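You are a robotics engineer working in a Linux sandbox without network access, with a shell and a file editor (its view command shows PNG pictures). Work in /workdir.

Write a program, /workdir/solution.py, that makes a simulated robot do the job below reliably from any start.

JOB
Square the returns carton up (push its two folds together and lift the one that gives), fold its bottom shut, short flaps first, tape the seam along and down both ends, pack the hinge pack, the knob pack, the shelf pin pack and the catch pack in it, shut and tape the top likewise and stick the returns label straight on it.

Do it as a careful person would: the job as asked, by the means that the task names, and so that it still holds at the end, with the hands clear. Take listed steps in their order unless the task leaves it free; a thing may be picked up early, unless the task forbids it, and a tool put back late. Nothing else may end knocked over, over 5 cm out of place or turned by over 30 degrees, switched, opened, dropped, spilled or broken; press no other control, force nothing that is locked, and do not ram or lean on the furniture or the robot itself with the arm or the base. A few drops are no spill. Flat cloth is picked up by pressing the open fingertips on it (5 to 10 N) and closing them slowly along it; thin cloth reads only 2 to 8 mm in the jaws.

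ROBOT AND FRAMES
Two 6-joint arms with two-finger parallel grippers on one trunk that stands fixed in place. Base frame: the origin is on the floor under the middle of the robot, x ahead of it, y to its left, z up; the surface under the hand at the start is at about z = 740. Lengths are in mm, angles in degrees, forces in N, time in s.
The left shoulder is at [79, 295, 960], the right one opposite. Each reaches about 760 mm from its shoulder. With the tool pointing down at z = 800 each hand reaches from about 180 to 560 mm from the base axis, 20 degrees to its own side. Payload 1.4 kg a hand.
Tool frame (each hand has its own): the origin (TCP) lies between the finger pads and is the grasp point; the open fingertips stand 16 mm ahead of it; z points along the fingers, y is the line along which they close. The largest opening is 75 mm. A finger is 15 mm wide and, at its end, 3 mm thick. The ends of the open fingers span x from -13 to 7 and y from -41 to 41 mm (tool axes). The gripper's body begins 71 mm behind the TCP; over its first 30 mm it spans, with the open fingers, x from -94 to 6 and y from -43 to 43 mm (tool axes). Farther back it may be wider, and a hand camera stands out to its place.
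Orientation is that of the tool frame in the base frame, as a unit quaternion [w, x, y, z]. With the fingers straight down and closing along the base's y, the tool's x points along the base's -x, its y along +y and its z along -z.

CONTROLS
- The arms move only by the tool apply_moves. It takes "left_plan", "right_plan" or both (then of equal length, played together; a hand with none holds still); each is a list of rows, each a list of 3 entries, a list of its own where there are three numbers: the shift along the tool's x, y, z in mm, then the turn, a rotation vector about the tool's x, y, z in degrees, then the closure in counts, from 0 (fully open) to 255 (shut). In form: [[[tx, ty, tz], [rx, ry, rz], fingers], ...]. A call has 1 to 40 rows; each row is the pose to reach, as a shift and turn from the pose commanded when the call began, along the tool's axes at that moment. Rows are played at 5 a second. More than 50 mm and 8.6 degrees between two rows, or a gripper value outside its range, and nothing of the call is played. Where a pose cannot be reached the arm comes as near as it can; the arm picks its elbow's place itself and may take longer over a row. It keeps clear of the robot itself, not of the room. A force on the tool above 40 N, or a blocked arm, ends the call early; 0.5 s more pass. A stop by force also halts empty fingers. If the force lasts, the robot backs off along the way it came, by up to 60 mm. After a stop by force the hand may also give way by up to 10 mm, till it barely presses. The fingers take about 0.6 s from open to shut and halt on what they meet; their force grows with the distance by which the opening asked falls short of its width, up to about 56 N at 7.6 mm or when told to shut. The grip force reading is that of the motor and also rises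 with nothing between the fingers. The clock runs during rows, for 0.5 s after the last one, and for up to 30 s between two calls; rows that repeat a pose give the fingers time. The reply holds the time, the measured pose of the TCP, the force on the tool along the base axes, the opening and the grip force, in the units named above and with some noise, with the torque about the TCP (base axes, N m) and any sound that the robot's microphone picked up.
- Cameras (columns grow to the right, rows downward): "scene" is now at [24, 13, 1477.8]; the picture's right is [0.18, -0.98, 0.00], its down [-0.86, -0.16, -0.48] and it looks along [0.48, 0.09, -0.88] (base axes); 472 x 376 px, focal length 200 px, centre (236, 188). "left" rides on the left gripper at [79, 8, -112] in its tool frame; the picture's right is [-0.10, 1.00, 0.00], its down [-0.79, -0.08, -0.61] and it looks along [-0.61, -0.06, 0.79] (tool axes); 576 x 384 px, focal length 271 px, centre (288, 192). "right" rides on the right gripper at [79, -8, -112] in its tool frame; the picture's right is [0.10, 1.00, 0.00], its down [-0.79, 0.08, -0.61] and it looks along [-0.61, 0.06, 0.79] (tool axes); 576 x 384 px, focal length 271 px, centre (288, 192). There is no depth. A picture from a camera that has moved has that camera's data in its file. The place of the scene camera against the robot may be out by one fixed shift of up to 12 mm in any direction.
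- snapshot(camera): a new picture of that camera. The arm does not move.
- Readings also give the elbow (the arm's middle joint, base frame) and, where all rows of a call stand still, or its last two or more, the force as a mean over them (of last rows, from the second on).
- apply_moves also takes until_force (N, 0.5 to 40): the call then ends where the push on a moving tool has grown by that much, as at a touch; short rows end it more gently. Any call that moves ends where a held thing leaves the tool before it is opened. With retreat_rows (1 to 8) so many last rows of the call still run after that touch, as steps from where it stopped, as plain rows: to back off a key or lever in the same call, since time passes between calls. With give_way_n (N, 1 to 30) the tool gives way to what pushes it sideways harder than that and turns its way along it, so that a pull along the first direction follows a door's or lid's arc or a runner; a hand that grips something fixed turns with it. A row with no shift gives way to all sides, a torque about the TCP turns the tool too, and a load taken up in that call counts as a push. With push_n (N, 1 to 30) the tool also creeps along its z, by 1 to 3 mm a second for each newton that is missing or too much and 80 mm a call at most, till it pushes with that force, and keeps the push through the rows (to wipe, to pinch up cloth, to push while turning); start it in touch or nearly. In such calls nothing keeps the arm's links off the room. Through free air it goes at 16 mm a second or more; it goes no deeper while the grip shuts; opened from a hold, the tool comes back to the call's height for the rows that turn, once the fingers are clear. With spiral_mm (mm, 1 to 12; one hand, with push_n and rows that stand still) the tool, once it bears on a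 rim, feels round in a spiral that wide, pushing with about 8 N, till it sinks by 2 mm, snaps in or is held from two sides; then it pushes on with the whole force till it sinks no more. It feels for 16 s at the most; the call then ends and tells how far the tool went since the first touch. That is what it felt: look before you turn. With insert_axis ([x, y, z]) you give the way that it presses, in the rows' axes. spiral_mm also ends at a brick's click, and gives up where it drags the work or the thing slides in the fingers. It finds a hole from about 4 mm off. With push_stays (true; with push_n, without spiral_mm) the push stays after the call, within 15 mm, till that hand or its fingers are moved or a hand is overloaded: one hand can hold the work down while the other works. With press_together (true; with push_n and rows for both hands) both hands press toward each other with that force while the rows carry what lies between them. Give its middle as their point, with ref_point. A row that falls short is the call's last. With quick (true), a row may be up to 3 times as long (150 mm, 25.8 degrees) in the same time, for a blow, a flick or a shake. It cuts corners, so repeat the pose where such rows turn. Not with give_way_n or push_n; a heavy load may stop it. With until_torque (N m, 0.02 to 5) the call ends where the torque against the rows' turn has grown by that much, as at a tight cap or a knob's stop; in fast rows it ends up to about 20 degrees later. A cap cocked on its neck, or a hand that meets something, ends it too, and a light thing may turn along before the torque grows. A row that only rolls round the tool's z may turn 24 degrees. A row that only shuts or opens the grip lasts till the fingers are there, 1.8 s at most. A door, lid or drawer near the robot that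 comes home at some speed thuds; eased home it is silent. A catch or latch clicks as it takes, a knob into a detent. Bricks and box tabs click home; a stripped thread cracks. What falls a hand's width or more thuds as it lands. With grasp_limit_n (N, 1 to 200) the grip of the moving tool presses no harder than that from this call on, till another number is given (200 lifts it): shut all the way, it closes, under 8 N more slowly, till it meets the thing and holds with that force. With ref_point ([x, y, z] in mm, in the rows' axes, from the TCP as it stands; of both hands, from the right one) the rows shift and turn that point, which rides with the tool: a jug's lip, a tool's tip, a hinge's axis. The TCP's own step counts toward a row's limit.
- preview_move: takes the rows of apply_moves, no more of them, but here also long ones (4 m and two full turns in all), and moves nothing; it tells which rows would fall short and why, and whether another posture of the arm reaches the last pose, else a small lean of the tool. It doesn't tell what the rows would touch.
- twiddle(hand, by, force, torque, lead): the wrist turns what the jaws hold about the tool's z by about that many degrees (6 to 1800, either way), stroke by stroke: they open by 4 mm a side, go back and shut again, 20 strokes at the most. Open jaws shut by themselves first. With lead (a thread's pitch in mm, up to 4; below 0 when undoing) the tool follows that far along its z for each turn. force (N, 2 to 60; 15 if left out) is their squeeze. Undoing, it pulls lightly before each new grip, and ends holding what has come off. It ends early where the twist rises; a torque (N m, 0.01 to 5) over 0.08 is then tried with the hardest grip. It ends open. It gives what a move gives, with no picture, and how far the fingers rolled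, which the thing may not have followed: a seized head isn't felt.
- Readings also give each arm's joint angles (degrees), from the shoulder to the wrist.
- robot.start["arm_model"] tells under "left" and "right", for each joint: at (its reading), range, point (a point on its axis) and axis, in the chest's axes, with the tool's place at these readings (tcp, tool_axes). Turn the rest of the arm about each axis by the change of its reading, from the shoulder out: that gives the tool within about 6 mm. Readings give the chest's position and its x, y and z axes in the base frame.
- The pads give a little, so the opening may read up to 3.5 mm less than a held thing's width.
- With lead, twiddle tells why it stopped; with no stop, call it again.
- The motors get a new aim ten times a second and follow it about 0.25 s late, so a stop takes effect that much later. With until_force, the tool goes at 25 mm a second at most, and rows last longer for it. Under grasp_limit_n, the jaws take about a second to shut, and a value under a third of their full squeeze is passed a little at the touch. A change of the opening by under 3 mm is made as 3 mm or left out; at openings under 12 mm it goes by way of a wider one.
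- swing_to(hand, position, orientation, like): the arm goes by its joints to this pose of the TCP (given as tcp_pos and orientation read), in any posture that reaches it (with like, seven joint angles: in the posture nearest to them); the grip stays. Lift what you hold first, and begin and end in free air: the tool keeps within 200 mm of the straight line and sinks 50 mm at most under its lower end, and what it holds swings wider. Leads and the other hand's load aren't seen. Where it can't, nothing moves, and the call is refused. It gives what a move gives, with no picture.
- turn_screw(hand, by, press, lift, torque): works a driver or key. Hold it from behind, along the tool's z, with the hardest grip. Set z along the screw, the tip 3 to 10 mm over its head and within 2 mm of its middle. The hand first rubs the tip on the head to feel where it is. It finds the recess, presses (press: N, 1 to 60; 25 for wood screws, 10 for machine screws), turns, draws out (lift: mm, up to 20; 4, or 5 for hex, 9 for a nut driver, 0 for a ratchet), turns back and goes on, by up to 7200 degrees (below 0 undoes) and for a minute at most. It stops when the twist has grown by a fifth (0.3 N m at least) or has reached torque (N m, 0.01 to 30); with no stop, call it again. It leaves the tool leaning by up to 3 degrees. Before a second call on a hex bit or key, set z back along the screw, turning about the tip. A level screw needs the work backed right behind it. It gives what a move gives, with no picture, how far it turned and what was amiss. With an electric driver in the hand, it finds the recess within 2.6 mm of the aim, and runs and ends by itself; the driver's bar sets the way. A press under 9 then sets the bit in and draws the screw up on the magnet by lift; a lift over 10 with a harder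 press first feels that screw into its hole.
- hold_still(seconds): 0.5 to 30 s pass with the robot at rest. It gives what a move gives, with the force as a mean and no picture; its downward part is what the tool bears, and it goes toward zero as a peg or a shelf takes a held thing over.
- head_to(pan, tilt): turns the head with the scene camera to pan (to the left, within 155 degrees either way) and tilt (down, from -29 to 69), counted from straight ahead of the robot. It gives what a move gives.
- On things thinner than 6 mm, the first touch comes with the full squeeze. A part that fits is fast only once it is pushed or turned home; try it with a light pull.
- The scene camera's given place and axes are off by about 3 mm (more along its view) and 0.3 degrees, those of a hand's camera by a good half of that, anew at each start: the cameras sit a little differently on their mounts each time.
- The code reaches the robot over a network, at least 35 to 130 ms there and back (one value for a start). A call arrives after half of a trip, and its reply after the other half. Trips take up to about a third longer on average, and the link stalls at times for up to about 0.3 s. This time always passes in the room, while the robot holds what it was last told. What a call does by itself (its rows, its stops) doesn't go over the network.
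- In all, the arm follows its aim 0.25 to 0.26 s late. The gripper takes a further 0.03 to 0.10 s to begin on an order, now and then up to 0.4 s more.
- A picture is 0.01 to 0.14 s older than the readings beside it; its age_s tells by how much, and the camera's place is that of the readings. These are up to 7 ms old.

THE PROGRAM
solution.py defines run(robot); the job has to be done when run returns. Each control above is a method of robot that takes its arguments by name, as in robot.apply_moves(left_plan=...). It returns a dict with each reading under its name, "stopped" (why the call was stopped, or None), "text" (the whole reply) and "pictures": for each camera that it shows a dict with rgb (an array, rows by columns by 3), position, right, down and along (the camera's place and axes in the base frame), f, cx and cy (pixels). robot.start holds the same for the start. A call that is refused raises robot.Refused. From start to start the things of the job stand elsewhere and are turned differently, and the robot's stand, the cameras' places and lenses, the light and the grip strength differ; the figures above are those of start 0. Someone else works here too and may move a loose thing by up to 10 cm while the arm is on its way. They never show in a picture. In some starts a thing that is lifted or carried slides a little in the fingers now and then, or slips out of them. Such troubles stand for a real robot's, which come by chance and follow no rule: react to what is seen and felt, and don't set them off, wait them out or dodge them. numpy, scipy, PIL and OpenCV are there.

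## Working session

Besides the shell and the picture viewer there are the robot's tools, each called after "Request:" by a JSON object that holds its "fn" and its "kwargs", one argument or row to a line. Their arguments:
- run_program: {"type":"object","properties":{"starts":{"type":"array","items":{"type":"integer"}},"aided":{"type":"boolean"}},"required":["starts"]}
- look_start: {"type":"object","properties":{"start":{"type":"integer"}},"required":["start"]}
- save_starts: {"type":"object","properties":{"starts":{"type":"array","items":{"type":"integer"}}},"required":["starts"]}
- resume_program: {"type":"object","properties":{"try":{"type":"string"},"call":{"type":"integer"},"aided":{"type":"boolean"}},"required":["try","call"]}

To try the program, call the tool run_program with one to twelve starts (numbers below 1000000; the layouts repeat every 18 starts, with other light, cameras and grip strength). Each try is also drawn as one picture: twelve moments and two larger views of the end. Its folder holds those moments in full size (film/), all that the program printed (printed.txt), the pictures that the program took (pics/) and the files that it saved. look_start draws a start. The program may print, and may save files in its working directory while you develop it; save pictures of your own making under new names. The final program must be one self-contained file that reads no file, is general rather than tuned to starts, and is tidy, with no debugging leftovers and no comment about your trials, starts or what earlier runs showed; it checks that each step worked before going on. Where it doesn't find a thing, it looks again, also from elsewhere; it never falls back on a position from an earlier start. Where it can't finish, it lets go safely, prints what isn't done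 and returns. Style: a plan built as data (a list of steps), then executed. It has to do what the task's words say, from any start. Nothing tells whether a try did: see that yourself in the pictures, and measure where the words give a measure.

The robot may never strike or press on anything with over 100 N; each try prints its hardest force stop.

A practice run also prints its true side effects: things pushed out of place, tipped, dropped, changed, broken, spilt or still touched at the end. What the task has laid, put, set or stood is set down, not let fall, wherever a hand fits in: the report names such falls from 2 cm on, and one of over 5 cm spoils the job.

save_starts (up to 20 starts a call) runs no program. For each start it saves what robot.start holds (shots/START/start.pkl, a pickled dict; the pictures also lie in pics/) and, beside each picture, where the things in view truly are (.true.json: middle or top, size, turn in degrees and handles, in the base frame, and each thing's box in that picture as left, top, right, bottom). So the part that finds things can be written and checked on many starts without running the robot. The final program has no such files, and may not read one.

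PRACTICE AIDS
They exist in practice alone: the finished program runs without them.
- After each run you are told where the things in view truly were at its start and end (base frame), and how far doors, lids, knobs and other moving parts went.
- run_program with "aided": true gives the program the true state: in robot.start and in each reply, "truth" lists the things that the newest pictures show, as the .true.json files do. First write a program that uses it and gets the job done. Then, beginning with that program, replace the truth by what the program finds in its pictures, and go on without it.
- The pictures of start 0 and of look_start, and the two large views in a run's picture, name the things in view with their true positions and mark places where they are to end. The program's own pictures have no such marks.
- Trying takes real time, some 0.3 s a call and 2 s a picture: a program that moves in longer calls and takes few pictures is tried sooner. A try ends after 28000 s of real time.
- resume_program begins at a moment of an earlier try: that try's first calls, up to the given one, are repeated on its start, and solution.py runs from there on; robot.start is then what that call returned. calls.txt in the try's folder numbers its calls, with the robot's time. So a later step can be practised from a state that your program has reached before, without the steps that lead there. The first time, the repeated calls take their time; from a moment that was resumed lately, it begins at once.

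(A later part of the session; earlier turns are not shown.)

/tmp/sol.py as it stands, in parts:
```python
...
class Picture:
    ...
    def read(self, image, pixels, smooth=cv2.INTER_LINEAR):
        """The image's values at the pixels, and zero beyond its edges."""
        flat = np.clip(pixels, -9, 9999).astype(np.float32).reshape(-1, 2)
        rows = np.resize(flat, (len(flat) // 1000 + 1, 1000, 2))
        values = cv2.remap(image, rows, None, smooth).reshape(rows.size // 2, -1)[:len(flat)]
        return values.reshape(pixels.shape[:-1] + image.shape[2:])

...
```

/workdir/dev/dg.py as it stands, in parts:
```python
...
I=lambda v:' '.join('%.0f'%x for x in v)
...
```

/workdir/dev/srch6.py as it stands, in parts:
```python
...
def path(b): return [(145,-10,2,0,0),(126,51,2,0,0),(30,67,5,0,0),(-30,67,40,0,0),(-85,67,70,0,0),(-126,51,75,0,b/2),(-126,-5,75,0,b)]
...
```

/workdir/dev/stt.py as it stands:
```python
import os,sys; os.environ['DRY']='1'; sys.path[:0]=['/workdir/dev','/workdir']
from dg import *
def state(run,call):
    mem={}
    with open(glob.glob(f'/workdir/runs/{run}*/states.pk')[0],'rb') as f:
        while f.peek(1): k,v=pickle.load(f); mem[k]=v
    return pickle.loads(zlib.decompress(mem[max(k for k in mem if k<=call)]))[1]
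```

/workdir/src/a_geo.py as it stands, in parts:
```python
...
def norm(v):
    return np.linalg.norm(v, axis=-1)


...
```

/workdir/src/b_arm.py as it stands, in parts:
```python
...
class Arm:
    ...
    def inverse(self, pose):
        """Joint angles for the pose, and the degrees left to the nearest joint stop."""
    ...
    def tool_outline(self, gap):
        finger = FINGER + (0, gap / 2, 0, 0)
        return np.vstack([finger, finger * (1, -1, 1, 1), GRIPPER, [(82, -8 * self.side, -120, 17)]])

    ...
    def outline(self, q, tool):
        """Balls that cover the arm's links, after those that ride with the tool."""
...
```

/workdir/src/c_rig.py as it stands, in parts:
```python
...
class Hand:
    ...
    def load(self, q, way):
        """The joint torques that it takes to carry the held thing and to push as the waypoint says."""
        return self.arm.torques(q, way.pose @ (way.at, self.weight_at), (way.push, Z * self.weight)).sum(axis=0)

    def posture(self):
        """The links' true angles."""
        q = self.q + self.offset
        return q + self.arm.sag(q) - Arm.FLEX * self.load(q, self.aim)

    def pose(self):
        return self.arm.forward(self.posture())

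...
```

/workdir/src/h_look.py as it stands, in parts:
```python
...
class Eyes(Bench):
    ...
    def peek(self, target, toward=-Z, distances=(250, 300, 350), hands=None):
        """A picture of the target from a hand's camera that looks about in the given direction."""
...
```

Request:
{"fn": "run_program", "kwargs": {
  "starts": [82,72,68,75,91,92,94,96],
  "aided": true
}}

```text
start 82: the program ran to its end; ended at 1324 s after 790 calls; force stops 0; side effects: none; picture: runs/132_start82/film.png
truly, at the start (base frame, mm): returns carton middle [330.0, -20.0, 742.0], turned -90.0 degrees; hinge pack middle [223.0, 143.0, 760.0], turned -3.0 degrees; returns carton inside top [283.0, -20.0, 823.0], turned -90.0 degrees; knob pack middle [196.0, 262.0, 759.0], turned 83.0 degrees; shelf pin pack middle [373.0, 201.0, 755.0], turned -99.0 degrees; catch pack middle [342.0, 317.0, 757.0], turned 166.0 degrees; returns label middle [460.0, 220.0, 815.0], turned -90.0 degrees; returns carton left bottom flap middle [240.0, 10.0, 748.0], turned to 0.0 degrees (shut 90.0, open 0.0); returns carton front bottom flap middle [236.0, -20.0, 742.0], turned to 0.0 degrees (shut 90.0, open 0.0); returns carton left wall middle [330.0, 10.0, 748.0], turned to 2.0 degrees (shut 90.0, open 0.0); label feeder middle [486.0, 220.0, 777.0], turned -90.0 degrees; returns carton back bottom flap middle [236.0, -180.0, 751.0], turned to 0.0 degrees (shut 90.0, open 0.0); returns carton back wall middle [330.0, -180.0, 751.0], turned to 178.0 degrees (shut 90.0, open 0.0); returns carton left top flap middle [420.0, 10.0, 748.0], turned to 0.0 degrees (shut 90.0, open 0.0); returns carton front top flap middle [424.0, -20.0, 742.0], turned to 0.0 degrees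 (shut 90.0, open 0.0); returns carton back top flap middle [424.0, -180.0, 751.0], turned to 0.0 degrees (shut 90.0, open 0.0)
truly, at the end (base frame, mm): returns carton middle [513.0, -138.0, 795.0], turned -85.0 degrees; returns label middle [393.0, -149.0, 850.0], turned -176.0 degrees
truly, parts that move: returns carton left bottom flap turns from 90 (shut) to 0 (open) degrees: 0 at the start, -2.3 to 143.1 on the way, 89.8 at the end; returns carton front bottom flap turns from 90 (shut) to 0 (open) degrees: 0 at the start, -9 to 90.3 on the way, 90 at the end; returns carton left wall turns from 90 (shut) to 0 (open) degrees: 2 at the start, 2 to 135 on the way, 89.6 at the end; returns carton back bottom flap turns from 90 (shut) to 0 (open) degrees: 0 at the start, -19.7 to 90.3 on the way, 90 at the end; returns carton back wall turns from 90 (shut) to 0 (open) degrees: 178 at the start, 45 to 178 on the way, 90.4 at the end; returns carton left top flap turns from 90 (shut) to 0 (open) degrees: 0 at the start, -11.6 to 135.7 on the way, 90 at the end; returns carton front top flap turns from 90 (shut) to 0 (open) degrees: 0 at the start, -17.9 to 90.3 on the way, 90.2 at the end; returns carton back top flap turns from 90 (shut) to 0 (open) degrees: 0 at the start, -0.3 to 90.3 on the way, 90.3 at the end

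start 72: the program ran to its end; ended at 1225 s after 746 calls; force stops 0; side effects: none; picture: runs/132_start72/film.png
truly, at the start (base frame, mm): returns carton middle [394.0, -97.0, 742.0], turned -74.0 degrees; hinge pack middle [396.0, 376.0, 760.0], turned -41.0 degrees; returns carton inside top [349.0, -110.0, 823.0], turned -74.0 degrees; knob pack middle [369.0, 116.0, 759.0], turned -6.0 degrees; shelf pin pack middle [284.0, 226.0, 755.0], turned -34.0 degrees; catch pack middle [513.0, 266.0, 757.0], turned 178.0 degrees; returns label middle [460.0, 149.0, 815.0], turned -90.0 degrees; returns carton left bottom flap middle [300.0, -93.0, 748.0], turned to 0.0 degrees (shut 90.0, open 0.0); returns carton front bottom flap middle [304.0, -123.0, 742.0], turned to 0.0 degrees (shut 90.0, open 0.0); returns carton left wall middle [386.0, -69.0, 748.0], turned to 2.0 degrees (shut 90.0, open 0.0); label feeder middle [486.0, 149.0, 777.0], turned -90.0 degrees; returns carton left top flap middle [472.0, -44.0, 748.0], turned to 0.0 degrees (shut 90.0, open 0.0); returns carton front top flap middle [485.0, -72.0, 742.0], turned to 0.0 degrees (shut 90.0, open 0.0); returns carton back bottom flap middle [348.0, -277.0, 751.0], turned to 0.0 degrees (shut 90.0, open 0.0); returns carton back wall middle [438.0, -251.0, 751.0], turned to 178.0 degrees (shut 90.0, open 0.0); returns carton back top flap middle [529.0, -225.0, 751.0], turned to 0.0 degrees (shut 90.0, open 0.0)
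truly, at the end (base frame, mm): returns carton middle [521.0, -140.0, 795.0], turned -85.0 degrees; returns label middle [397.0, -156.0, 850.0], turned -175.0 degrees
truly, parts that move: returns carton left bottom flap turns from 90 (shut) to 0 (open) degrees: 0 at the start, 0 to 142.5 on the way, 89.8 at the end; returns carton front bottom flap turns from 90 (shut) to 0 (open) degrees: 0 at the start, -6 to 90.3 on the way, 90 at the end; returns carton left wall turns from 90 (shut) to 0 (open) degrees: 2 at the start, 2 to 135 on the way, 89.6 at the end; returns carton left top flap turns from 90 (shut) to 0 (open) degrees: 0 at the start, -0.1 to 135.6 on the way, 90 at the end; returns carton front top flap turns from 90 (shut) to 0 (open) degrees: 0 at the start, -18.6 to 90.3 on the way, 90.2 at the end; returns carton back bottom flap turns from 90 (shut) to 0 (open) degrees: 0 at the start, -16.5 to 90.3 on the way, 90 at the end; returns carton back wall turns from 90 (shut) to 0 (open) degrees: 178 at the start, 45 to 178 on the way, 90.4 at the end; returns carton back top flap turns from 90 (shut) to 0 (open) degrees: 0 at the start, 0 to 90.3 on the way, 90.3 at the end

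start 68: the program ran to its end; ended at 1581 s after 967 calls; force stops 0; side effects: none; picture: runs/132_start68/film.png
truly, at the start (base frame, mm): returns carton middle [373.0, -15.0, 742.0], turned -86.0 degrees; hinge pack middle [339.0, 206.0, 760.0], turned -103.0 degrees; returns carton inside top [326.0, -18.0, 823.0], turned -86.0 degrees; knob pack middle [315.0, 393.0, 759.0], turned 15.0 degrees; shelf pin pack middle [447.0, 179.0, 755.0], turned -89.0 degrees; catch pack middle [496.0, 285.0, 757.0], turned -33.0 degrees; returns label middle [565.0, 155.0, 815.0], turned -82.0 degrees; returns carton front bottom flap middle [279.0, -21.0, 742.0], turned to 0.0 degrees (shut 90.0, open 0.0); returns carton left bottom flap middle [281.0, 9.0, 748.0], turned to 0.0 degrees (shut 90.0, open 0.0); returns carton left wall middle [371.0, 15.0, 748.0], turned to 2.0 degrees (shut 90.0, open 0.0); returns carton back bottom flap middle [290.0, -181.0, 751.0], turned to 0.0 degrees (shut 90.0, open 0.0); returns carton back wall middle [384.0, -175.0, 751.0], turned to 178.0 degrees (shut 90.0, open 0.0); returns carton left top flap middle [461.0, 21.0, 748.0], turned to 0.0 degrees (shut 90.0, open 0.0); returns carton front top flap middle [467.0, -9.0, 742.0], turned to 0.0 degrees (shut 90.0, open 0.0); returns carton back top flap middle [477.0, -168.0, 751.0], turned to 0.0 degrees (shut 90.0, open 0.0); label feeder middle [591.0, 159.0, 777.0], turned -82.0 degrees
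truly, at the end (base frame, mm): returns carton middle [519.0, -156.0, 795.0], turned -88.0 degrees
truly, parts that move: returns carton front bottom flap turns from 90 (shut) to 0 (open) degrees: 0 at the start, -8.1 to 90.3 on the way, 90 at the end; returns carton left bottom flap turns from 90 (shut) to 0 (open) degrees: 0 at the start, -1.1 to 146.1 on the way, 89.8 at the end; returns carton left wall turns from 90 (shut) to 0 (open) degrees: 2 at the start, 2 to 135 on the way, 89.9 at the end; returns carton back bottom flap turns from 90 (shut) to 0 (open) degrees: 0 at the start, -15.4 to 90.3 on the way, 90 at the end; returns carton back wall turns from 90 (shut) to 0 (open) degrees: 178 at the start, 45 to 178 on the way, 90.1 at the end; returns carton left top flap turns from 90 (shut) to 0 (open) degrees: 0 at the start, -1 to 135.6 on the way, 89.9 at the end; returns carton front top flap turns from 90 (shut) to 0 (open) degrees: 0 at the start, -18 to 90.3 on the way, 90.2 at the end; returns carton back top flap turns from 90 (shut) to 0 (open) degrees: 0 at the start, -0.1 to 90.3 on the way, 90.2 at the end

start 75: the program ran to its end; ended at 1533 s after 948 calls; force stops 0; side effects: none; picture: runs/132_start75/film.png
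truly, at the start (base frame, mm): returns carton middle [341.0, -226.0, 742.0], turned -96.0 degrees; hinge pack middle [286.0, -1.0, 760.0], turned -114.0 degrees; returns carton inside top [294.0, -221.0, 823.0], turned -96.0 degrees; knob pack middle [285.0, 108.0, 759.0], turned -19.0 degrees; shelf pin pack middle [421.0, -38.0, 755.0], turned 47.0 degrees; catch pack middle [370.0, 232.0, 757.0], turned 30.0 degrees; returns label middle [526.0, 141.0, 815.0], turned -126.0 degrees; returns carton left wall middle [344.0, -196.0, 748.0], turned to 2.0 degrees (shut 90.0, open 0.0); returns carton left bottom flap middle [255.0, -187.0, 748.0], turned to 0.0 degrees (shut 90.0, open 0.0); returns carton front bottom flap middle [248.0, -217.0, 742.0], turned to 0.0 degrees (shut 90.0, open 0.0); returns carton left top flap middle [434.0, -205.0, 748.0], turned to 0.0 degrees (shut 90.0, open 0.0); returns carton front top flap middle [434.0, -236.0, 742.0], turned to 0.0 degrees (shut 90.0, open 0.0); returns carton back wall middle [325.0, -385.0, 751.0], turned to 178.0 degrees (shut 90.0, open 0.0); returns carton back bottom flap middle [232.0, -376.0, 751.0], turned to 0.0 degrees (shut 90.0, open 0.0); returns carton back top flap middle [418.0, -395.0, 751.0], turned to 0.0 degrees (shut 90.0, open 0.0); carton leaflet middle [633.0, -207.0, 873.0], turned -91.0 degrees
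truly, at the end (base frame, mm): returns carton middle [477.0, -161.0, 795.0], turned -94.0 degrees
truly, parts that move: returns carton left wall turns from 90 (shut) to 0 (open) degrees: 2 at the start, 2 to 135 on the way, 89.7 at the end; returns carton left bottom flap turns from 90 (shut) to 0 (open) degrees: 0 at the start, -2.1 to 152.3 on the way, 89.8 at the end; returns carton front bottom flap turns from 90 (shut) to 0 (open) degrees: 0 at the start, -14.4 to 90.3 on the way, 90 at the end; returns carton left top flap turns from 90 (shut) to 0 (open) degrees: 0 at the start, 0 to 135.7 on the way, 90 at the end; returns carton front top flap turns from 90 (shut) to 0 (open) degrees: 0 at the start, -17.6 to 90.3 on the way, 90.3 at the end; returns carton back wall turns from 90 (shut) to 0 (open) degrees: 178 at the start, 45 to 178 on the way, 90.3 at the end; returns carton back bottom flap turns from 90 (shut) to 0 (open) degrees: 0 at the start, -20.5 to 90.3 on the way, 90 at the end; returns carton back top flap turns from 90 (shut) to 0 (open) degrees: 0 at the start, -0.2 to 90.3 on the way, 90.2 at the end

start 91: the program ran to its end; ended at 1258 s after 718 calls; force stops 0; side effects: none; picture: runs/132_start91/film.png
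truly, at the start (base frame, mm): returns carton middle [297.0, -224.0, 742.0], turned -53.0 degrees; hinge pack middle [470.0, 201.0, 760.0], turned -104.0 degrees; returns carton inside top [259.0, -252.0, 823.0], turned -53.0 degrees; knob pack middle [254.0, 265.0, 759.0], turned -139.0 degrees; shelf pin pack middle [241.0, 73.0, 755.0], turned -28.0 degrees; catch pack middle [359.0, 131.0, 757.0], turned 85.0 degrees; returns label middle [464.0, 65.0, 815.0], turned -94.0 degrees; returns carton left top flap middle [351.0, -146.0, 748.0], turned to 0.0 degrees (shut 90.0, open 0.0); returns carton front top flap middle [372.0, -168.0, 742.0], turned to 0.0 degrees (shut 90.0, open 0.0); returns carton left wall middle [279.0, -200.0, 748.0], turned to 2.0 degrees (shut 90.0, open 0.0); label feeder middle [490.0, 63.0, 777.0], turned -94.0 degrees; returns carton back top flap middle [468.0, -296.0, 751.0], turned to 0.0 degrees (shut 90.0, open 0.0); returns carton left bottom flap middle [207.0, -254.0, 748.0], turned to 0.0 degrees (shut 90.0, open 0.0); returns carton front bottom flap middle [222.0, -280.0, 742.0], turned to 0.0 degrees (shut 90.0, open 0.0); returns carton back wall middle [392.0, -353.0, 751.0], turned to 178.0 degrees (shut 90.0, open 0.0); returns carton back bottom flap middle [317.0, -409.0, 751.0], turned to 0.0 degrees (shut 90.0, open 0.0)
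truly, at the end (base frame, mm): returns carton middle [510.0, -180.0, 795.0], turned -85.0 degrees; returns label middle [388.0, -191.0, 850.0], turned -174.0 degrees
truly, parts that move: returns carton left top flap turns from 90 (shut) to 0 (open) degrees: 0 at the start, -0.8 to 135.7 on the way, 90 at the end; returns carton front top flap turns from 90 (shut) to 0 (open) degrees: 0 at the start, -17.5 to 90.3 on the way, 90.2 at the end; returns carton left wall turns from 90 (shut) to 0 (open) degrees: 2 at the start, 2 to 135 on the way, 89.6 at the end; returns carton back top flap turns from 90 (shut) to 0 (open) degrees: 0 at the start, 0 to 90.3 on the way, 90.3 at the end; returns carton left bottom flap turns from 90 (shut) to 0 (open) degrees: 0 at the start, -2.3 to 152.9 on the way, 89.8 at the end; returns carton front bottom flap turns from 90 (shut) to 0 (open) degrees: 0 at the start, -10.5 to 90.3 on the way, 90 at the end; returns carton back wall turns from 90 (shut) to 0 (open) degrees: 178 at the start, 45 to 178 on the way, 90.4 at the end; returns carton back bottom flap turns from 90 (shut) to 0 (open) degrees: 0 at the start, -20.4 to 90.3 on the way, 90 at the end

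start 92: the program ran to its end; ended at 1768 s after 1054 calls; force stops 0; side effects: none; picture: runs/132_start92/film.png
truly, at the start (base frame, mm): returns carton middle [317.0, -121.0, 742.0], turned -78.0 degrees; hinge pack middle [292.0, 101.0, 760.0], turned 43.0 degrees; returns carton inside top [271.0, -131.0, 823.0], turned -78.0 degrees; knob pack middle [449.0, 262.0, 759.0], turned 63.0 degrees; shelf pin pack middle [414.0, 52.0, 755.0], turned 5.0 degrees; catch pack middle [286.0, 283.0, 757.0], turned -163.0 degrees; returns label middle [544.0, 117.0, 815.0], turned -101.0 degrees; returns carton left wall middle [311.0, -92.0, 748.0], turned to 2.0 degrees (shut 90.0, open 0.0); returns carton left bottom flap middle [223.0, -111.0, 748.0], turned to 0.0 degrees (shut 90.0, open 0.0); returns carton left top flap middle [399.0, -73.0, 748.0], turned to 0.0 degrees (shut 90.0, open 0.0); returns carton front bottom flap middle [226.0, -141.0, 742.0], turned to 0.0 degrees (shut 90.0, open 0.0); returns carton front top flap middle [409.0, -102.0, 742.0], turned to 0.0 degrees (shut 90.0, open 0.0); returns carton back wall middle [351.0, -278.0, 751.0], turned to 178.0 degrees (shut 90.0, open 0.0); returns carton back bottom flap middle [259.0, -298.0, 751.0], turned to 0.0 degrees (shut 90.0, open 0.0); returns carton back top flap middle [443.0, -258.0, 751.0], turned to 0.0 degrees (shut 90.0, open 0.0); label feeder middle [570.0, 112.0, 777.0], turned -101.0 degrees
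truly, at the end (base frame, mm): returns carton middle [520.0, -158.0, 795.0], turned -88.0 degrees; returns label middle [398.0, -159.0, 850.0], turned -178.0 degrees
truly, parts that move: returns carton left wall turns from 90 (shut) to 0 (open) degrees: 2 at the start, 2 to 135 on the way, 89.6 at the end; returns carton left bottom flap turns from 90 (shut) to 0 (open) degrees: 0 at the start, 0 to 133.9 on the way, 89.8 at the end; returns carton left top flap turns from 90 (shut) to 0 (open) degrees: 0 at the start, -0.5 to 135.7 on the way, 90 at the end; returns carton front bottom flap turns from 90 (shut) to 0 (open) degrees: 0 at the start, -8.3 to 90.3 on the way, 90 at the end; returns carton front top flap turns from 90 (shut) to 0 (open) degrees: 0 at the start, -18.9 to 90.3 on the way, 90.2 at the end; returns carton back wall turns from 90 (shut) to 0 (open) degrees: 178 at the start, 45 to 178 on the way, 90.4 at the end; returns carton back bottom flap turns from 90 (shut) to 0 (open) degrees: 0 at the start, -20.1 to 90.3 on the way, 90 at the end; returns carton back top flap turns from 90 (shut) to 0 (open) degrees: 0 at the start, 0 to 90.3 on the way, 90.3 at the end

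start 94: the program ran to its end; ended at 1428 s after 876 calls; force stops 0; side effects: none; picture: runs/132_start94/film.png
truly, at the start (base frame, mm): returns carton middle [526.0, -109.0, 742.0], turned -93.0 degrees; hinge pack middle [397.0, 83.0, 760.0], turned 61.0 degrees; returns carton inside top [478.0, -107.0, 823.0], turned -93.0 degrees; knob pack middle [472.0, 331.0, 759.0], turned -10.0 degrees; shelf pin pack middle [349.0, 289.0, 755.0], turned 90.0 degrees; catch pack middle [453.0, 193.0, 757.0], turned -103.0 degrees; returns label middle [582.0, 180.0, 815.0], turned -66.0 degrees; returns carton front bottom flap middle [432.0, -104.0, 742.0], turned to 0.0 degrees (shut 90.0, open 0.0); returns carton left bottom flap middle [437.0, -74.0, 748.0], turned to 0.0 degrees (shut 90.0, open 0.0); returns carton back bottom flap middle [423.0, -264.0, 751.0], turned to 0.0 degrees (shut 90.0, open 0.0); returns carton left wall middle [527.0, -79.0, 748.0], turned to 2.0 degrees (shut 90.0, open 0.0); label feeder middle [606.0, 191.0, 777.0], turned -66.0 degrees; returns carton back wall middle [517.0, -269.0, 751.0], turned to 178.0 degrees (shut 90.0, open 0.0); returns carton left top flap middle [617.0, -84.0, 748.0], turned to 0.0 degrees (shut 90.0, open 0.0); returns carton front top flap middle [619.0, -114.0, 742.0], turned to 0.0 degrees (shut 90.0, open 0.0); returns carton back top flap middle [611.0, -274.0, 751.0], turned to 0.0 degrees (shut 90.0, open 0.0)
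truly, at the end (base frame, mm): returns carton middle [536.0, -143.0, 795.0], turned -85.0 degrees; returns label middle [416.0, -154.0, 850.0], turned -175.0 degrees
truly, parts that move: returns carton front bottom flap turns from 90 (shut) to 0 (open) degrees: 0 at the start, -8.2 to 90.3 on the way, 90 at the end; returns carton left bottom flap turns from 90 (shut) to 0 (open) degrees: 0 at the start, 0 to 144 on the way, 89.7 at the end; returns carton back bottom flap turns from 90 (shut) to 0 (open) degrees: 0 at the start, -15.4 to 90.3 on the way, 90 at the end; returns carton left wall turns from 90 (shut) to 0 (open) degrees: 2 at the start, 2 to 135 on the way, 89.9 at the end; returns carton back wall turns from 90 (shut) to 0 (open) degrees: 178 at the start, 45 to 178 on the way, 90.1 at the end; returns carton left top flap turns from 90 (shut) to 0 (open) degrees: 0 at the start, -0.3 to 134.1 on the way, 89.9 at the end; returns carton front top flap turns from 90 (shut) to 0 (open) degrees: 0 at the start, -17.3 to 90.3 on the way, 90.2 at the end; returns carton back top flap turns from 90 (shut) to 0 (open) degrees: 0 at the start, 0 to 90.3 on the way, 90.2 at the end

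start 96: the program ran to its end; ended at 1275 s after 725 calls; force stops 0; side effects: none; picture: runs/132_start96/film.png
truly, at the start (base frame, mm): returns carton middle [480.0, -120.0, 742.0], turned -90.0 degrees; hinge pack middle [350.0, 113.0, 760.0], turned 22.0 degrees; returns carton inside top [433.0, -120.0, 823.0], turned -90.0 degrees; knob pack middle [336.0, 259.0, 759.0], turned -128.0 degrees; shelf pin pack middle [513.0, 59.0, 755.0], turned 170.0 degrees; catch pack middle [483.0, 151.0, 757.0], turned -178.0 degrees; returns label middle [610.0, 120.0, 815.0], turned -90.0 degrees; returns carton left bottom flap middle [390.0, -90.0, 748.0], turned to 0.0 degrees (shut 90.0, open 0.0); returns carton front bottom flap middle [386.0, -120.0, 742.0], turned to 0.0 degrees (shut 90.0, open 0.0); returns carton back bottom flap middle [386.0, -280.0, 751.0], turned to 0.0 degrees (shut 90.0, open 0.0); returns carton left wall middle [480.0, -90.0, 748.0], turned to 2.0 degrees (shut 90.0, open 0.0); returns carton back wall middle [480.0, -280.0, 751.0], turned to 178.0 degrees (shut 90.0, open 0.0); label feeder middle [636.0, 120.0, 777.0], turned -90.0 degrees; returns carton left top flap middle [570.0, -90.0, 748.0], turned to 0.0 degrees (shut 90.0, open 0.0); returns carton front top flap middle [574.0, -120.0, 742.0], turned to 0.0 degrees (shut 90.0, open 0.0); returns carton back top flap middle [574.0, -280.0, 751.0], turned to 0.0 degrees (shut 90.0, open 0.0)
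truly, at the end (base frame, mm): returns carton middle [533.0, -137.0, 795.0], turned -84.0 degrees; returns label middle [414.0, -150.0, 851.0], turned -174.0 degrees
truly, parts that move: returns carton left bottom flap turns from 90 (shut) to 0 (open) degrees: 0 at the start, 0 to 144.2 on the way, 89.8 at the end; returns carton front bottom flap turns from 90 (shut) to 0 (open) degrees: 0 at the start, -3.7 to 90.3 on the way, 90 at the end; returns carton back bottom flap turns from 90 (shut) to 0 (open) degrees: 0 at the start, -11.3 to 90.3 on the way, 90 at the end; returns carton left wall turns from 90 (shut) to 0 (open) degrees: 2 at the start, 2 to 135 on the way, 89.6 at the end; returns carton back wall turns from 90 (shut) to 0 (open) degrees: 178 at the start, 45 to 178 on the way, 90.4 at the end; returns carton left top flap turns from 90 (shut) to 0 (open) degrees: 0 at the start, -0.2 to 135.6 on the way, 90 at the end; returns carton front top flap turns from 90 (shut) to 0 (open) degrees: 0 at the start, -5.6 to 90.3 on the way, 90.2 at the end; returns carton back top flap turns from 90 (shut) to 0 (open) degrees: 0 at the start, -0.5 to 90.3 on the way, 90.3 at the end
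```

```bash
cd /workdir && ./sm 8 140; tail -qn1 runs/132_*/log.txt
```

```text
## 132_start68
  (crease_long@ 204) look 224 slr 0.77 tape g 467 -333 1027 y-107 ERR 2 -0 -2|55 -74 -48 tilt89 moved 7 1
  look 244 sr 0.75 tape g 441 -212 1085 y-73 ERR 1 1 0|77 -62 -70 tilt90 moved 7 1
  halt 269 ['right hand out of reach, approached as far as the arm can: row 2 (row 2: the arm would meet the other arm; short by 8.0 mm and 3.
  tape the bottom: a move was cut short: right hand out of reach, approached as far as the arm can: row 1 (row 1: the arm would meet the other
  NOWAY from 391 158 982 room 12 {'carton': -1}
  NOWAY to 303 -698 830 room 23 {}
  tape the bottom: no free way for the right hand
  look 292 s 0.69 carton 437 -156 873 y-84 [0 83 85 108 104] moved 29 1
  flaps 83 85 108 104 -> 86 86 72 52
  (recovered@ 294) look 314 slr 0.78 tape g 463 -364 1026 y-107 ERR 2 -0 -3|57 -74 -52 tilt89 moved 7 1
  328 roll true 59 -2 67 t4 | fk 46 1 67 t4 | aim 41 -1 66 F 1 -1 3 c -13 -1 -2
  336 roll true -31 -4 65 t61 | fk -43 -5 68 t62 | aim -52 -1 63 F 2 -1 4 c -13 -6 -1
  338 roll true -36 -0 65 t60 | fk -48 -1 68 t62 | aim -57 2 63 F 4 -2 4 c -13 -6 -1
  slip 10 2 gap 21.6/53
  (turn_over@ 428) look 449 sr 0.43 hinge  396 90 782 y-117 ERR -53 32 22|0 0 -89 moved 41 86
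  look 451 s 0.78 hinge  449 57 760 y-30 ERR -0 -0 0|0 0 -1 moved 69 2
  pack the hinge pack: the hinge pack had to be looked for
  (stow knob pack@ 517) DRAG shelf pin pack 435 183 755 -> 402 164 755
  (crease_long@ 700) look 720 slr 0.56 tape g 439 -361 956 y178 ERR -11 5 60|66 -57 -75 tilt90 moved 18 14
  tape the top: the tape gun is stuck
  look 733 sr 0.50 tape g 319 -675 819 y19 ERR -95 -39 -22|-1 0 -3 tilt2 moved 24 3
  (recovered@ 742) look 746 sr 0.75 tape g 412 -633 769 y20 ERR 1 1 0|0 0 0 moved 72 1
  tape the top: the tape gun has moved
  (park_gun@ 773) look 785 sl 0.75 carton 432 -160 793 y-85 [6 89 91 77 52] ERR 3 -11 -2|0 0 -1 [6 2 4 25 -0] moved 8 0
  look 790 sl 0.79 carton 430 -156 793 y-86 [1 90 91 92 91] ERR 2 -7 -2|0 0 -1 [1 0 1 1 1] moved 5 0
  tape the top: a move was cut short: right hand out of reach, approached as far as the arm can: row 2 (row 2: the arm would meet the other ar
  tape the top: a move was cut short: right hand out of reach, approached as far as the arm can: row 22 (row 22: the arm is stretched; short b
  slip 8 4 gap 21.6/53
  look 866 s 0.76 carton 430 -183 793 y-81 [1 89 91 71 70] moved 27 5
  flaps 89 91 71 70 -> 89 91 69 -24
  (shift 55@ 899) look 912 sl 0.55 carton 428 -155 796 y-87 [-1 94 100 71 -27] ERR -1 -3 1|0 0 -1 [-1 4 10 -20 -117] moved 2 0
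  tape the top: the carton had to be looked for
  (recovered@ 934) tape the top: the carton had to be looked for
  (free_hands@ 965) END 965 1578 NOT DONE tape the top
## 132_start72
  (square@ 91) look 96 sl 0.80 carton 425 -149 823 y-93 [-1 0 0 0 0] ERR 0 -9 -0|-1 0 -0 [-4 0 0 0 -0] moved 8 1
  (crease_long@ 192) look 212 slr 0.77 tape g 477 -313 1026 y-70 ERR 1 -2 -3|82 -57 -73 tilt90 moved 9 2
  (inspect_tape@ 280) halt 325 ["left hand out of reach, approached as far as the arm can: row 1 (row 1: the arm can't take that pose from this posture; short by 
  (turn_over@ 329) look 333 sl 0.79 hinge  477 385 760 y-38 ERR 1 2 0|0 0 -0 moved 79 3
  pack the hinge pack: the hinge pack has moved
  (stow shelf pin pack@ 453) DRAG catch pack 516 269 758 -> 489 287 758
  (crease_long@ 598) look 618 slr 0.76 tape g 460 -350 947 y-140 ERR 0 -1 -2|36 -80 -31 tilt87 moved 5 2
  halt 665 ['right hand out of reach, approached as far as the arm can: row 3 (row 3: the arm would meet the other arm; short by 5.0 mm and 2.
  halt 666 ['right hand out of reach, approached as far as the arm can: row 1 (row 1: the arm would meet the other arm; short by 7.0 mm and 1.
  (take_label@ 699) look 703 slr 0.62 carton 441 -147 795 y-84 [-1 90 90 90 90] ERR -1 -1 -0|0 0 -1 [-0 0 0 -0 -0] moved 2 0
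  (aside@ 744) END 744 1222 done
## 132_start75
  (make_room@ 69) look 89 slr 0.60 carton 380 -267 746 y-95 [88 0 0 0 0] ERR 1 -3 1|-1 0 -1 [0 0 0 0 0] moved 1 0
  look 97 slr 0.61 carton 381 -261 746 y-94 [88 0 0 0 0] ERR 1 -2 1|-1 0 -1 [0 0 0 0 0] moved 2 0
  (square@ 123) halt 135 ["left hand out of reach, approached as far as the arm can: row 1 (row 1: the arm can't take that pose from this posture; short by 
  (shift 134@ 269) look 289 slr 0.75 tape g 414 -390 1028 y-119 ERR 3 -2 -3|42 -80 -42 tilt88 moved 8 2
  slip 8 1 gap 21.8/58
  tape the bottom: a move was cut short: right hand out of reach, approached as far as the arm can: row 2 (row 2: the arm would meet the other
  tape the bottom: a move was cut short: right hand out of reach, approached as far as the arm can: row 17 (row 17: the arm is stretched; shor
  tape the bottom: a move was cut short: right hand out of reach, approached as far as the arm can: row 19 (row 19: the arm is stretched; shor
  (shift 134@ 396) look 416 slr 0.77 tape g 414 -390 1030 y-116 ERR 2 -1 -3|48 -79 -48 tilt89 moved 6 1
  slip 8 2 gap 21.8/58
  (crease_long@ 743) look 763 slr 0.77 tape g 383 -368 947 y-122 ERR 1 -1 -3|40 -82 -47 tilt89 moved 5 1
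  halt 808 ['right hand out of reach, approached as far as the arm can: row 2 (row 2: the arm would meet the other arm; short by 8.0 mm and 4.
  tape the top: a move was cut short: right hand out of reach, approached as far as the arm can: row 1 (row 1: the arm would meet the other ar
  halt 812 ['right hand out of reach, approached as far as the arm can: row 1 (row 1: joint 5 at its end (1 is at the shoulder); short by 8.0 
  tape the top: a move was cut short: right hand out of reach, approached as far as the arm can: row 26 (row 26: the arm is stretched; short b
  flaps 88 89 71 89 -> 88 89 70 8
  (shift 55@ 864) tape the top: a move was cut short: stopped in row 6 (right hand): the held thing left the tool; the commanded pose is now the measured one
  look 884 s 0.77 tape g 340 -670 769 y21 moved 58 2
  (recovered@ 884) look 896 sl 0.62 carton 394 -154 798 y-94 [-2 88 84 70 8] ERR -2 1 3|0 0 -0 [-2 0 -6 -20 -82] moved 4 0
  910 roll true 78 12 69 t-6 | fk 90 11 61 t-3 | aim 126 6 48 F -1 -1 -4 c -5 -3 -1
  912 roll true 68 9 69 t-8 | fk 74 7 60 t-5 | aim 126 1 39 F 1 1 0 c -5 -3 -1
  914 roll true 64 11 69 t-8 | fk 71 10 60 t-6 | aim 126 -3 29 F 1 1 2 c -5 -3 -1
  tape the top: the tape gun is stuck
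  tape the top: a move was cut short: stopped in row 22 (right hand): the held thing left the tool; the commanded pose is now the measured one
  flaps 89 86 91 92 -> 89 86 71 8
  look 932 s 0.78 tape g 386 -732 769 y-1 moved 120 29
  (recovered@ 932) tape the top: a move was cut short: stopped in row 8 (right hand): the held thing left the tool; the commanded pose is now the measured one
  (free_hands@ 946) END 946 1530 NOT DONE tape the top
## 132_start82
  (shift 134@ 235) look 255 slr 0.75 tape g 461 -330 1027 y-120 ERR 1 0 -3|48 -76 -38 tilt88 moved 4 1
  263 roll true 111 1 77 t-0 | fk 115 1 73 t1 | aim 128 1 72 F -1 -1 -7 c -3 0 -0
  (turn_over@ 369) look 406 sr 0.59 hinge  430 -280 769 y-92 ERR 6 -3 2|0 0 -12 moved 2 8
  (stow hinge pack@ 409) look 418 sl 0.81 knob p 252 243 759 y-90 ERR -1 -0 0|0 0 -0 moved 26 7
  DRAG knob pack 205 264 759 -> 252 243 759
  (stow knob pack@ 455) look 464 sl 0.78 shelf  385 203 755 y81 ERR 2 -1 0|0 0 1 moved 51 1
  DRAG shelf pin pack 384 203 755 -> 385 203 755
  DRAG shelf pin pack 385 203 755 -> 342 203 755
  (crease_long@ 646) look 666 slr 0.77 tape g 456 -347 946 y-126 ERR 0 -1 -3|46 -79 -43 tilt89 moved 3 1
  (aside@ 788) END 788 1321 done
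## 132_start91
  (crease_long@ 204) look 224 slr 0.77 tape g 450 -367 1027 y-91 ERR 1 -0 -2|64 -72 -62 tilt90 moved 5 2
  (crease_long@ 571) look 591 slr 0.76 tape g 449 -389 946 y-116 ERR 1 0 -2|49 -77 -44 tilt89 moved 4 1
  (take_label@ 671) look 675 slr 0.58 carton 432 -185 796 y-85 [-1 90 90 90 90] ERR 2 -1 1|0 0 -1 [-1 0 0 -0 -0] moved 1 1
  (aside@ 716) END 716 1255 done
## 132_start92
  (survey@ 34) lay the tape gun ready: a move was cut short: stopped in row 8 (right hand): the held thing left the tool; the commanded pose is now the mea
  look 50 s 0.78 tape g 408 -515 769 y13 moved 71 4
  (shift 134@ 252) tape the bottom: a move was cut short: stopped in row 16 (right hand): the held thing left the tool; the commanded pose is now the measured 
  look 278 s 0.68 tape g 432 -666 769 y177 moved 318 171
  (recovered@ 278) look 286 sr 0.77 tape g 429 -678 793 y174 ERR -3 3 0|154 -15 7 tilt155 moved 25 5
  slip 18 5 gap 21.6/50
  look 289 sr 0.77 tape g 349 -589 850 y141 ERR 1 3 -4|92 -57 -19 tilt107 moved 8 5
  tape the bottom: a move was cut short: stopped in row 8 (right hand): the arm was blocked (forearm on something outside); the commanded pose
  (recovered@ 303) look 306 sr 0.75 tape g 356 -577 789 y132 ERR 2 1 -0|72 -55 -17 tilt90 moved 8 14
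  look 323 sr 0.53 tape g 416 -560 789 y87 ERR 38 -60 20|69 -71 -73 moved 70 109
  look 325 s 0.58 tape g 374 -472 789 y155 moved 84 90
  look 327 rs 0.82 tape g 379 -500 769 y161 ERR 1 0 0|0 0 -0 moved 58 26
  (park_gun@ 344) look 363 slr 0.77 tape g 439 -322 1026 y-47 ERR 2 -1 -3|100 -44 -93 tilt93 moved 8 5
  403 roll true -101 -22 67 t90 | fk -109 -15 43 t87 | aim -126 -0 36 F -6 2 -5 c -2 -3 -1
  405 roll true -98 -20 63 t90 | fk -103 -10 58 t91 | aim -126 10 32 F 8 -4 -1 c -2 -3 -1
  tape the bottom: the tape gun is stuck
  NOWAY from 413 182 964 room 4 {'carton': -1}
  NOWAY to 305 -694 833 room 25 {}
  tape the bottom: no free way for the right hand
  (recovered@ 426) look 446 slr 0.77 tape g 431 -323 1025 y-117 ERR 1 -0 -3|43 -80 -39 tilt88 moved 4 1
  454 roll true 108 16 68 t-1 | fk 122 11 54 t2 | aim 126 3 45 F 3 -0 -2 c -2 1 -4
  tape the bottom: the tape gun is stuck
  (recovered@ 476) look 496 slr 0.77 tape g 436 -324 1029 y-117 ERR 2 -1 -3|45 -79 -42 tilt89 moved 4 0
  (tape@ 559) look 562 s 0.76 carton 411 -132 876 y-95 [-0 90 90 74 70] moved 24 9
  (stow hinge pack@ 651) pack the knob pack: the right hand has missed the knob pack
  (recovered@ 684) look 687 sr 0.77 knob p 278 39 759 y44 ERR -0 -1 0|0 0 1 moved 61 1
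  pack the knob pack: the knob pack has moved
  (recovered@ 696) pack the knob pack: a move was cut short: stopped in row 8 (right hand): the held thing left the tool; the commanded pose is now the measure
  look 714 s 0.75 knob p 272 32 759 y51 ERR 1 -1 0|0 0 4 moved 60 8
  (aside@ 1052) END 1052 1765 done
## 132_start94
  (crease_long@ 192) look 212 slr 0.75 tape g 476 -324 1025 y-123 ERR 0 -0 -2|44 -78 -35 tilt88 moved 4 1
  (stow knob pack@ 401) look 423 sr 0.77 shelf  426 104 755 y-29 ERR -1 -0 0|0 0 0 moved 78 1
  pack the shelf pin pack: the shelf pin pack has moved
  (crease_long@ 606) look 626 slr 0.76 tape g 464 -354 946 y-120 ERR 0 0 -2|47 -78 -43 tilt88 moved 3 1
  halt 675 ['right hand out of reach, approached as far as the arm can: row 1 (row 1: the arm would meet the other arm; short by 5.0 mm and 2.
  halt 676 ['right hand out of reach, approached as far as the arm can: row 1 (row 1: the arm would meet the other arm; short by 8.0 mm and 4.
  tape the top: a move was cut short: right hand out of reach, approached as far as the arm can: row 1 (row 1: the arm would meet the other ar
  look 694 s 0.69 carton 450 -181 795 y-80 [1 85 84 38 58] moved 33 5
  (shift 55@ 727) look 748 slr 0.77 tape g 461 -355 946 y-133 ERR -0 0 -2|37 -81 -32 tilt88 moved 3 1
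  (aside@ 874) END 874 1425 done
## 132_start96
  (crease_long@ 192) look 212 slr 0.77 tape g 453 -331 1027 y-111 ERR 2 -1 -2|46 -79 -45 tilt88 moved 5 1
  (inspect_tape@ 280) look 309 s 0.71 carton 472 -175 822 y-89 [0 90 90 90 90] moved 64 3
  (crease_long@ 572) look 592 slr 0.77 tape g 464 -351 946 y-118 ERR 0 1 -1|43 -79 -37 tilt88 moved 4 1
  (aside@ 723) END 723 1272 done
END 965 1578 NOT DONE tape the top
END 744 1222 done
END 946 1530 NOT DONE tape the top
END 788 1321 done
END 716 1255 done
END 1052 1765 done
END 874 1425 done
END 723 1272 done
```

```bash
cd /workdir && for s in 68 72 75 94; do echo "## $s"; grep -n -B3 -A1 "meet the other" runs/132_start$s/log.txt | grep -v "TEXT\|^--\|tape the" | cut -c1-220 | head -12; done
```

```text
## 68
83-   266 roll true -124 -11 25 t78 | fk -121 -1 25 t79 | aim -126 2 23 F -12 2 -6 c 3 1 0
85-   268 roll true -125 -10 6 t70 | fk -121 1 4 t70 | aim -126 2 4 F -12 2 -6 c 3 2 0
86:    halt 269 ['right hand out of reach, approached as far as the arm can: row 2 (row 2: the arm would meet the other arm; short by 8.0 mm and 3.0 degrees)']
87-[270] r p=409 167 980 e=0 0 0|0 -0 0 F=-3 -4 -4 g=22/52 q=70 55 71 -34 164 -65
88:    STOP 270 ['right hand out of reach, approached as far as the arm can: row 1 (row 1: the arm would meet the other arm; short by 12.0 mm and 2.0 degrees)']
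89-[270] r p=409 167 980 e=0 0 0|0 -0 0 F=-3 -4 -4 g=22/52 q=70 55 71 -34 164 -65
90:    STOP 270 ['right hand out of reach, approached as far as the arm can: row 1 (row 1: the arm would meet the other arm; short by 12.0 mm and 2.0 degrees)']
92-[274] r p=391 158 982 e=0 0 0|0 -0 -0 F=2 6 -5 g=22/54 q=72 54 72 -31 168 -67
93:    STOP 274 ['right hand out of reach, approached as far as the arm can: row 2 (row 2: the arm would meet the other arm; short by 13.0 mm and 0.0 degrees)']
94-   NOWAY from 391 158 982 room 12 {'carton': -1}
324-   843 roll true -128 -4 3 t70 | fk -129 -1 2 t69 | aim -126 -7 3 F -11 2 -5 c -0 0 2
325-[844] r p=400 136 890 e=0 -1 -0|-0 0 -0 F=-1 4 -5 g=22/53 q=70 60 83 -47 165 -61
## 72
234-   662 roll true -127 2 25 t78 | fk -126 2 25 t78 | aim -126 -1 24 F -10 2 -6 c 2 0 0
236-   664 roll true -127 2 4 t70 | fk -126 1 4 t70 | aim -126 -2 5 F -12 2 -6 c 2 0 0
237:    halt 665 ['right hand out of reach, approached as far as the arm can: row 3 (row 3: the arm would meet the other arm; short by 5.0 mm and 2.0 degrees)']
238:    halt 666 ['right hand out of reach, approached as far as the arm can: row 1 (row 1: the arm would meet the other arm; short by 7.0 mm and 1.0 degrees)']
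## 75
108-   333 roll true -124 -11 8 t69 | fk -127 -1 4 t69 | aim -126 -0 7 F -11 2 -4 c -0 -1 -1
109-[334] r p=393 108 976 e=-0 -1 -0|-0 0 -0 F=-1 4 -6 g=22/58 q=70 44 89 -31 167 -56
110:    STOP 334 ['right hand out of reach, approached as far as the arm can: row 2 (row 2: the arm would meet the other arm; short by 10.0 mm and 4.0 degrees)']
112-[338] r p=357 112 985 e=-0 -0 0|-0 -0 -0 F=4 2 -13 g=22/58 q=74 42 83 -3 171 -39
307-   805 roll true -127 -2 41 t84 | fk -131 1 28 t82 | aim -126 -2 44 F -13 2 -6 c 5 1 -0
308-   807 roll true -128 -2 46 t82 | fk -129 0 38 t83 | aim -126 -2 50 F -11 2 -8 c 5 0 -0
309:    halt 808 ['right hand out of reach, approached as far as the arm can: row 2 (row 2: the arm would meet the other arm; short by 8.0 mm and 4.0 degrees)']
310-[809] r p=407 149 892 e=-0 -4 -0|-1 0 -1 F=1 10 -5 g=22/58 q=71 68 67 -33 171 -67
311:    STOP 809 ['right hand out of reach, approached as far as the arm can: row 1 (row 1: the arm would meet the other arm; short by 31.0 mm and 7.0 degrees)']
312-[809] r p=407 149 892 e=-0 -4 -0|-1 0 -1 F=1 10 -5 g=22/58 q=71 68 67 -33 171 -67
313:    STOP 809 ['right hand out of reach, approached as far as the arm can: row 1 (row 1: the arm would meet the other arm; short by 31.0 mm and 7.0 degrees)']
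315-    halt 812 ['right hand out of reach, approached as far as the arm can: row 1 (row 1: joint 5 at its end (1 is at the shoulder); short by 8.0 mm and 3.0 degrees)']
## 94
235-   672 roll true -128 1 22 t78 | fk -126 3 24 t78 | aim -126 -3 25 F -10 3 -6 c 1 0 1
237-   674 roll true -128 -1 4 t70 | fk -127 1 5 t70 | aim -126 -5 5 F -10 2 -6 c 1 0 1
238:    halt 675 ['right hand out of reach, approached as far as the arm can: row 1 (row 1: the arm would meet the other arm; short by 5.0 mm and 2.0 degrees)']
239:    halt 676 ['right hand out of reach, approached as far as the arm can: row 1 (row 1: the arm would meet the other arm; short by 8.0 mm and 4.0 degrees)']
240-[677] r p=426 143 895 e=0 0 0|0 -0 -0 F=-1 3 -5 g=22/60 q=67 61 80 -46 156 -61
241:    STOP 677 ['right hand out of reach, approached as far as the arm can: row 1 (row 1: the arm would meet the other arm; short by 11.0 mm and 1.0 degrees)']
242-[677] r p=426 143 895 e=0 0 0|0 -0 -0 F=-1 3 -5 g=22/60 q=67 61 80 -46 156 -61
243:    STOP 677 ['right hand out of reach, approached as far as the arm can: row 1 (row 1: the arm would meet the other arm; short by 11.0 mm and 1.0 degrees)']
244-[677] r p=426 143 895 e=0 0 0|0 -0 -0 F=-1 3 -5 g=22/60 q=67 61 80 -46 156 -61
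245:    STOP 677 ['right hand out of reach, approached as far as the arm can: row 1 (row 1: the arm would meet the other arm; short by 11.0 mm and 1.0 degrees)']
247-    anchor right -80 -8 105 -> -11 2 -4 False
```

```bash
cd /workdir && cat > /tmp/t2.py <<'EOF'
import sys; sys.path.insert(0,'/workdir/dev')
from stt import *
def gap(S):
    L,R=S['left'],S['right']; a=L.arm.outline(L.posture(),L.arm.tool_outline(L.gap)); b=R.arm.outline(R.posture(),R.arm.tool_outline(R.gap))
    d=norm(a[:,None,:3]-b[:,:3])-a[:,None,3]-b[:,3]; i,j=np.unravel_index(d.argmin(),d.shape)
    return f'{d.min():.0f} L{i-len(a)} {I(a[i])} R{j-len(b)} {I(b[j])} qL {I(L.q)} qR {I(R.q)} pinL {I(S["carton"].pose.inv()@(L.pose()@TIP))} z {I(L.pose().R[:,2]*10)}'
for run,calls in (('132_start68',(268,270)),('132_start72',(664,667)),('132_start75',(807,809)),('132_start94',(674,677)),('132_start82',(298,709)),('132_start91',(268,635))):
    for n in calls: print(run[-2:],n,gap(state(run,n)))
EOF
python3 /tmp/t2.py
```

```text
68 268 17 L-11 221 153 1164 72 R-3 233 180 1045 34 qL 43 38 69 46 72 67 qR 70 55 72 -34 163 -65 pinL -16 -63 58 z 1 -5 -9
68 270 14 L-11 221 153 1164 72 R-3 234 182 1049 34 qL 43 38 69 46 72 67 qR 70 55 71 -34 164 -65 pinL -16 -63 58 z 1 -5 -9
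72 664 16 L-15 183 208 1043 45 R-2 253 198 979 34 qL 35 59 53 44 74 90 qR 68 62 79 -45 158 -66 pinL -18 62 57 z 2 -5 -9
72 667 14 L-15 183 208 1043 45 R-2 253 202 982 34 qL 35 58 48 48 74 90 qR 69 62 78 -43 159 -66 pinL -18 65 80 z 2 -4 -9
75 807 23 L-15 188 211 1041 45 R-3 242 198 956 34 qL 34 60 51 54 64 95 qR 71 68 66 -31 171 -67 pinL -51 62 59 z -0 -5 -9
75 809 21 L-15 188 211 1041 45 R-3 241 195 958 34 qL 34 60 51 54 64 95 qR 71 68 67 -33 171 -67 pinL -51 62 59 z -0 -5 -9
94 674 15 L-14 228 182 1067 45 R-2 264 197 981 34 qL 35 59 53 29 69 46 qR 67 61 80 -45 156 -61 pinL -16 64 59 z 3 -6 -7
94 677 17 L-14 228 182 1067 45 R-2 265 196 980 34 qL 35 59 53 29 69 46 qR 67 61 80 -46 156 -61 pinL -16 64 59 z 3 -6 -7
82 298 24 L-15 134 227 1091 45 R-2 231 215 1056 34 qL 43 35 72 48 93 50 qR 72 55 75 -33 164 -68 pinL -49 -0 57 z 4 -3 -9
82 709 26 L-15 180 213 1046 45 R-2 262 206 980 34 qL 35 58 55 44 77 103 qR 69 65 74 -40 162 -66 pinL -17 64 58 z 2 -5 -9
91 268 30 L-17 367 80 986 17 R-48 379 118 1012 0 qL 43 16 101 18 66 -36 qR 66 55 72 -29 162 -65 pinL -84 -61 85 z 2 -7 -6
91 635 17 L-11 275 131 1094 72 R-2 242 162 980 34 qL 37 57 63 26 69 92 qR 68 57 92 -53 160 -68 pinL -15 64 60 z 3 -6 -7
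```

```bash
cd /workdir && cat > /tmp/t2.py <<'EOF'
import sys; sys.path.insert(0,'/workdir/dev')
from stt import *
def gp(L,R,qL,qR):
    a=L.nominal.outline(qL,L.arm.tool_outline(L.gap)); b=R.nominal.outline(qR,R.arm.tool_outline(R.gap))
    d=norm(a[:,None,:3]-b[:,:3])-a[:,None,3]-b[:,3]; i,j=np.unravel_index(d.argmin(),d.shape)
    return d.min(),i-len(a),j-len(b)
import re
for f in sorted(glob.glob('runs/132*'))+sorted(glob.glob('runs/125*')):
    log=open(f+'/log.txt').read(); bad={int(n) for n in re.findall(r'(?:halt|STOP) (\d+) .*other arm',log)}
    mem={}
    with open(f+'/states.pk','rb') as fh:
        while fh.peek(1): k,v=pickle.load(fh); mem[k]=v
    o=[]
    for k,v in mem.items():
        S=pickle.loads(zlib.decompress(v))[1]; L,R=S['left'],S['right']
        if not isinstance(R.thing,Gun) or R.q[0]<45: continue
        g1=gp(L,R,L.q,R.q); g2=gp(L,R,L.nominal.inverse(L.sent)[0],R.nominal.inverse(R.sent)[0]); g3=gp(L,R,L.posture(),R.posture())
        o.append((k in bad,g2[0],f'{k}: read {g1[0]:.0f} cmd {g2[0]:.0f} true {g3[0]:.0f} ({g2[1]},{g2[2]})'))
    ok=sorted(x for x in o if not x[0])[:2]
    print(f[5:],'OK',[x[2] for x in ok],'\n      BAD',[x[2] for x in o if x[0]][:4])
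EOF
python3 /tmp/t2.py | grep -v "BAD \[\]"
```

```text
132_start68 OK ['359: read -2 cmd -11 true 15 (-11,-2)', '357: read 2 cmd -3 true 16 (-10,-3)'] 
      BAD ['270: read 1 cmd -2 true 17 (-11,-3)', '274: read 10 cmd 12 true 18 (-14,-2)', '844: read 0 cmd -2 true 15 (-15,-2)', '848: read 3 cmd 4 true 14 (-15,-2)']
132_start72 OK ['259: read 15 cmd 10 true 20 (-11,-4)', '663: read 13 cmd 12 true 14 (-14,-2)'] 
      BAD ['666: read 9 cmd 5 true 12 (-15,-2)']
132_start75 OK ['461: read -8 cmd -17 true 5 (-11,-2)', '332: read -9 cmd -12 true 4 (-11,-3)'] 
      BAD ['334: read -9 cmd -12 true 5 (-11,-2)', '809: read 4 cmd -0 true 20 (-15,-3)']
132_start82 OK ['300: read 8 cmd 3 true 16 (-15,-2)', '301: read 8 cmd 6 true 15 (-15,-2)'] 
132_start91 OK ['267: read 18 cmd 4 true 21 (-20,-17)', '636: read 13 cmd 5 true 17 (-11,-2)'] 
132_start92 OK ['975: read 12 cmd 8 true 21 (-11,-3)', '404: read 22 cmd 10 true 23 (-17,-17)'] 
132_start94 OK ['259: read 11 cmd 1 true 22 (-11,-3)', '673: read 8 cmd 2 true 16 (-11,-2)'] 
      BAD ['677: read 7 cmd 3 true 18 (-11,-2)']
132_start96 OK ['259: read 13 cmd 9 true 24 (-11,-3)', '643: read 22 cmd 16 true 26 (-14,-2)'] 
125_start61 OK ['269: read -2 cmd -8 true 9 (-11,-2)', '267: read 2 cmd -2 true 12 (-10,-3)'] 
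125_start63 OK [] 
125_start68 OK [] 
125_start70 OK ['651: read 5 cmd 1 true 14 (-11,-2)', '647: read 6 cmd 5 true 14 (-11,-2)'] 
125_start71 OK ['271: read 5 cmd -5 true 20 (-11,-2)', '640: read 6 cmd -3 true 20 (-15,-2)'] 
125_start72 OK [] 
125_start75 OK ['353: read -7 cmd -16 true 6 (-11,-3)', '354: read -1 cmd -5 true 10 (-11,-3)'] 
125_start82 OK [] 
```

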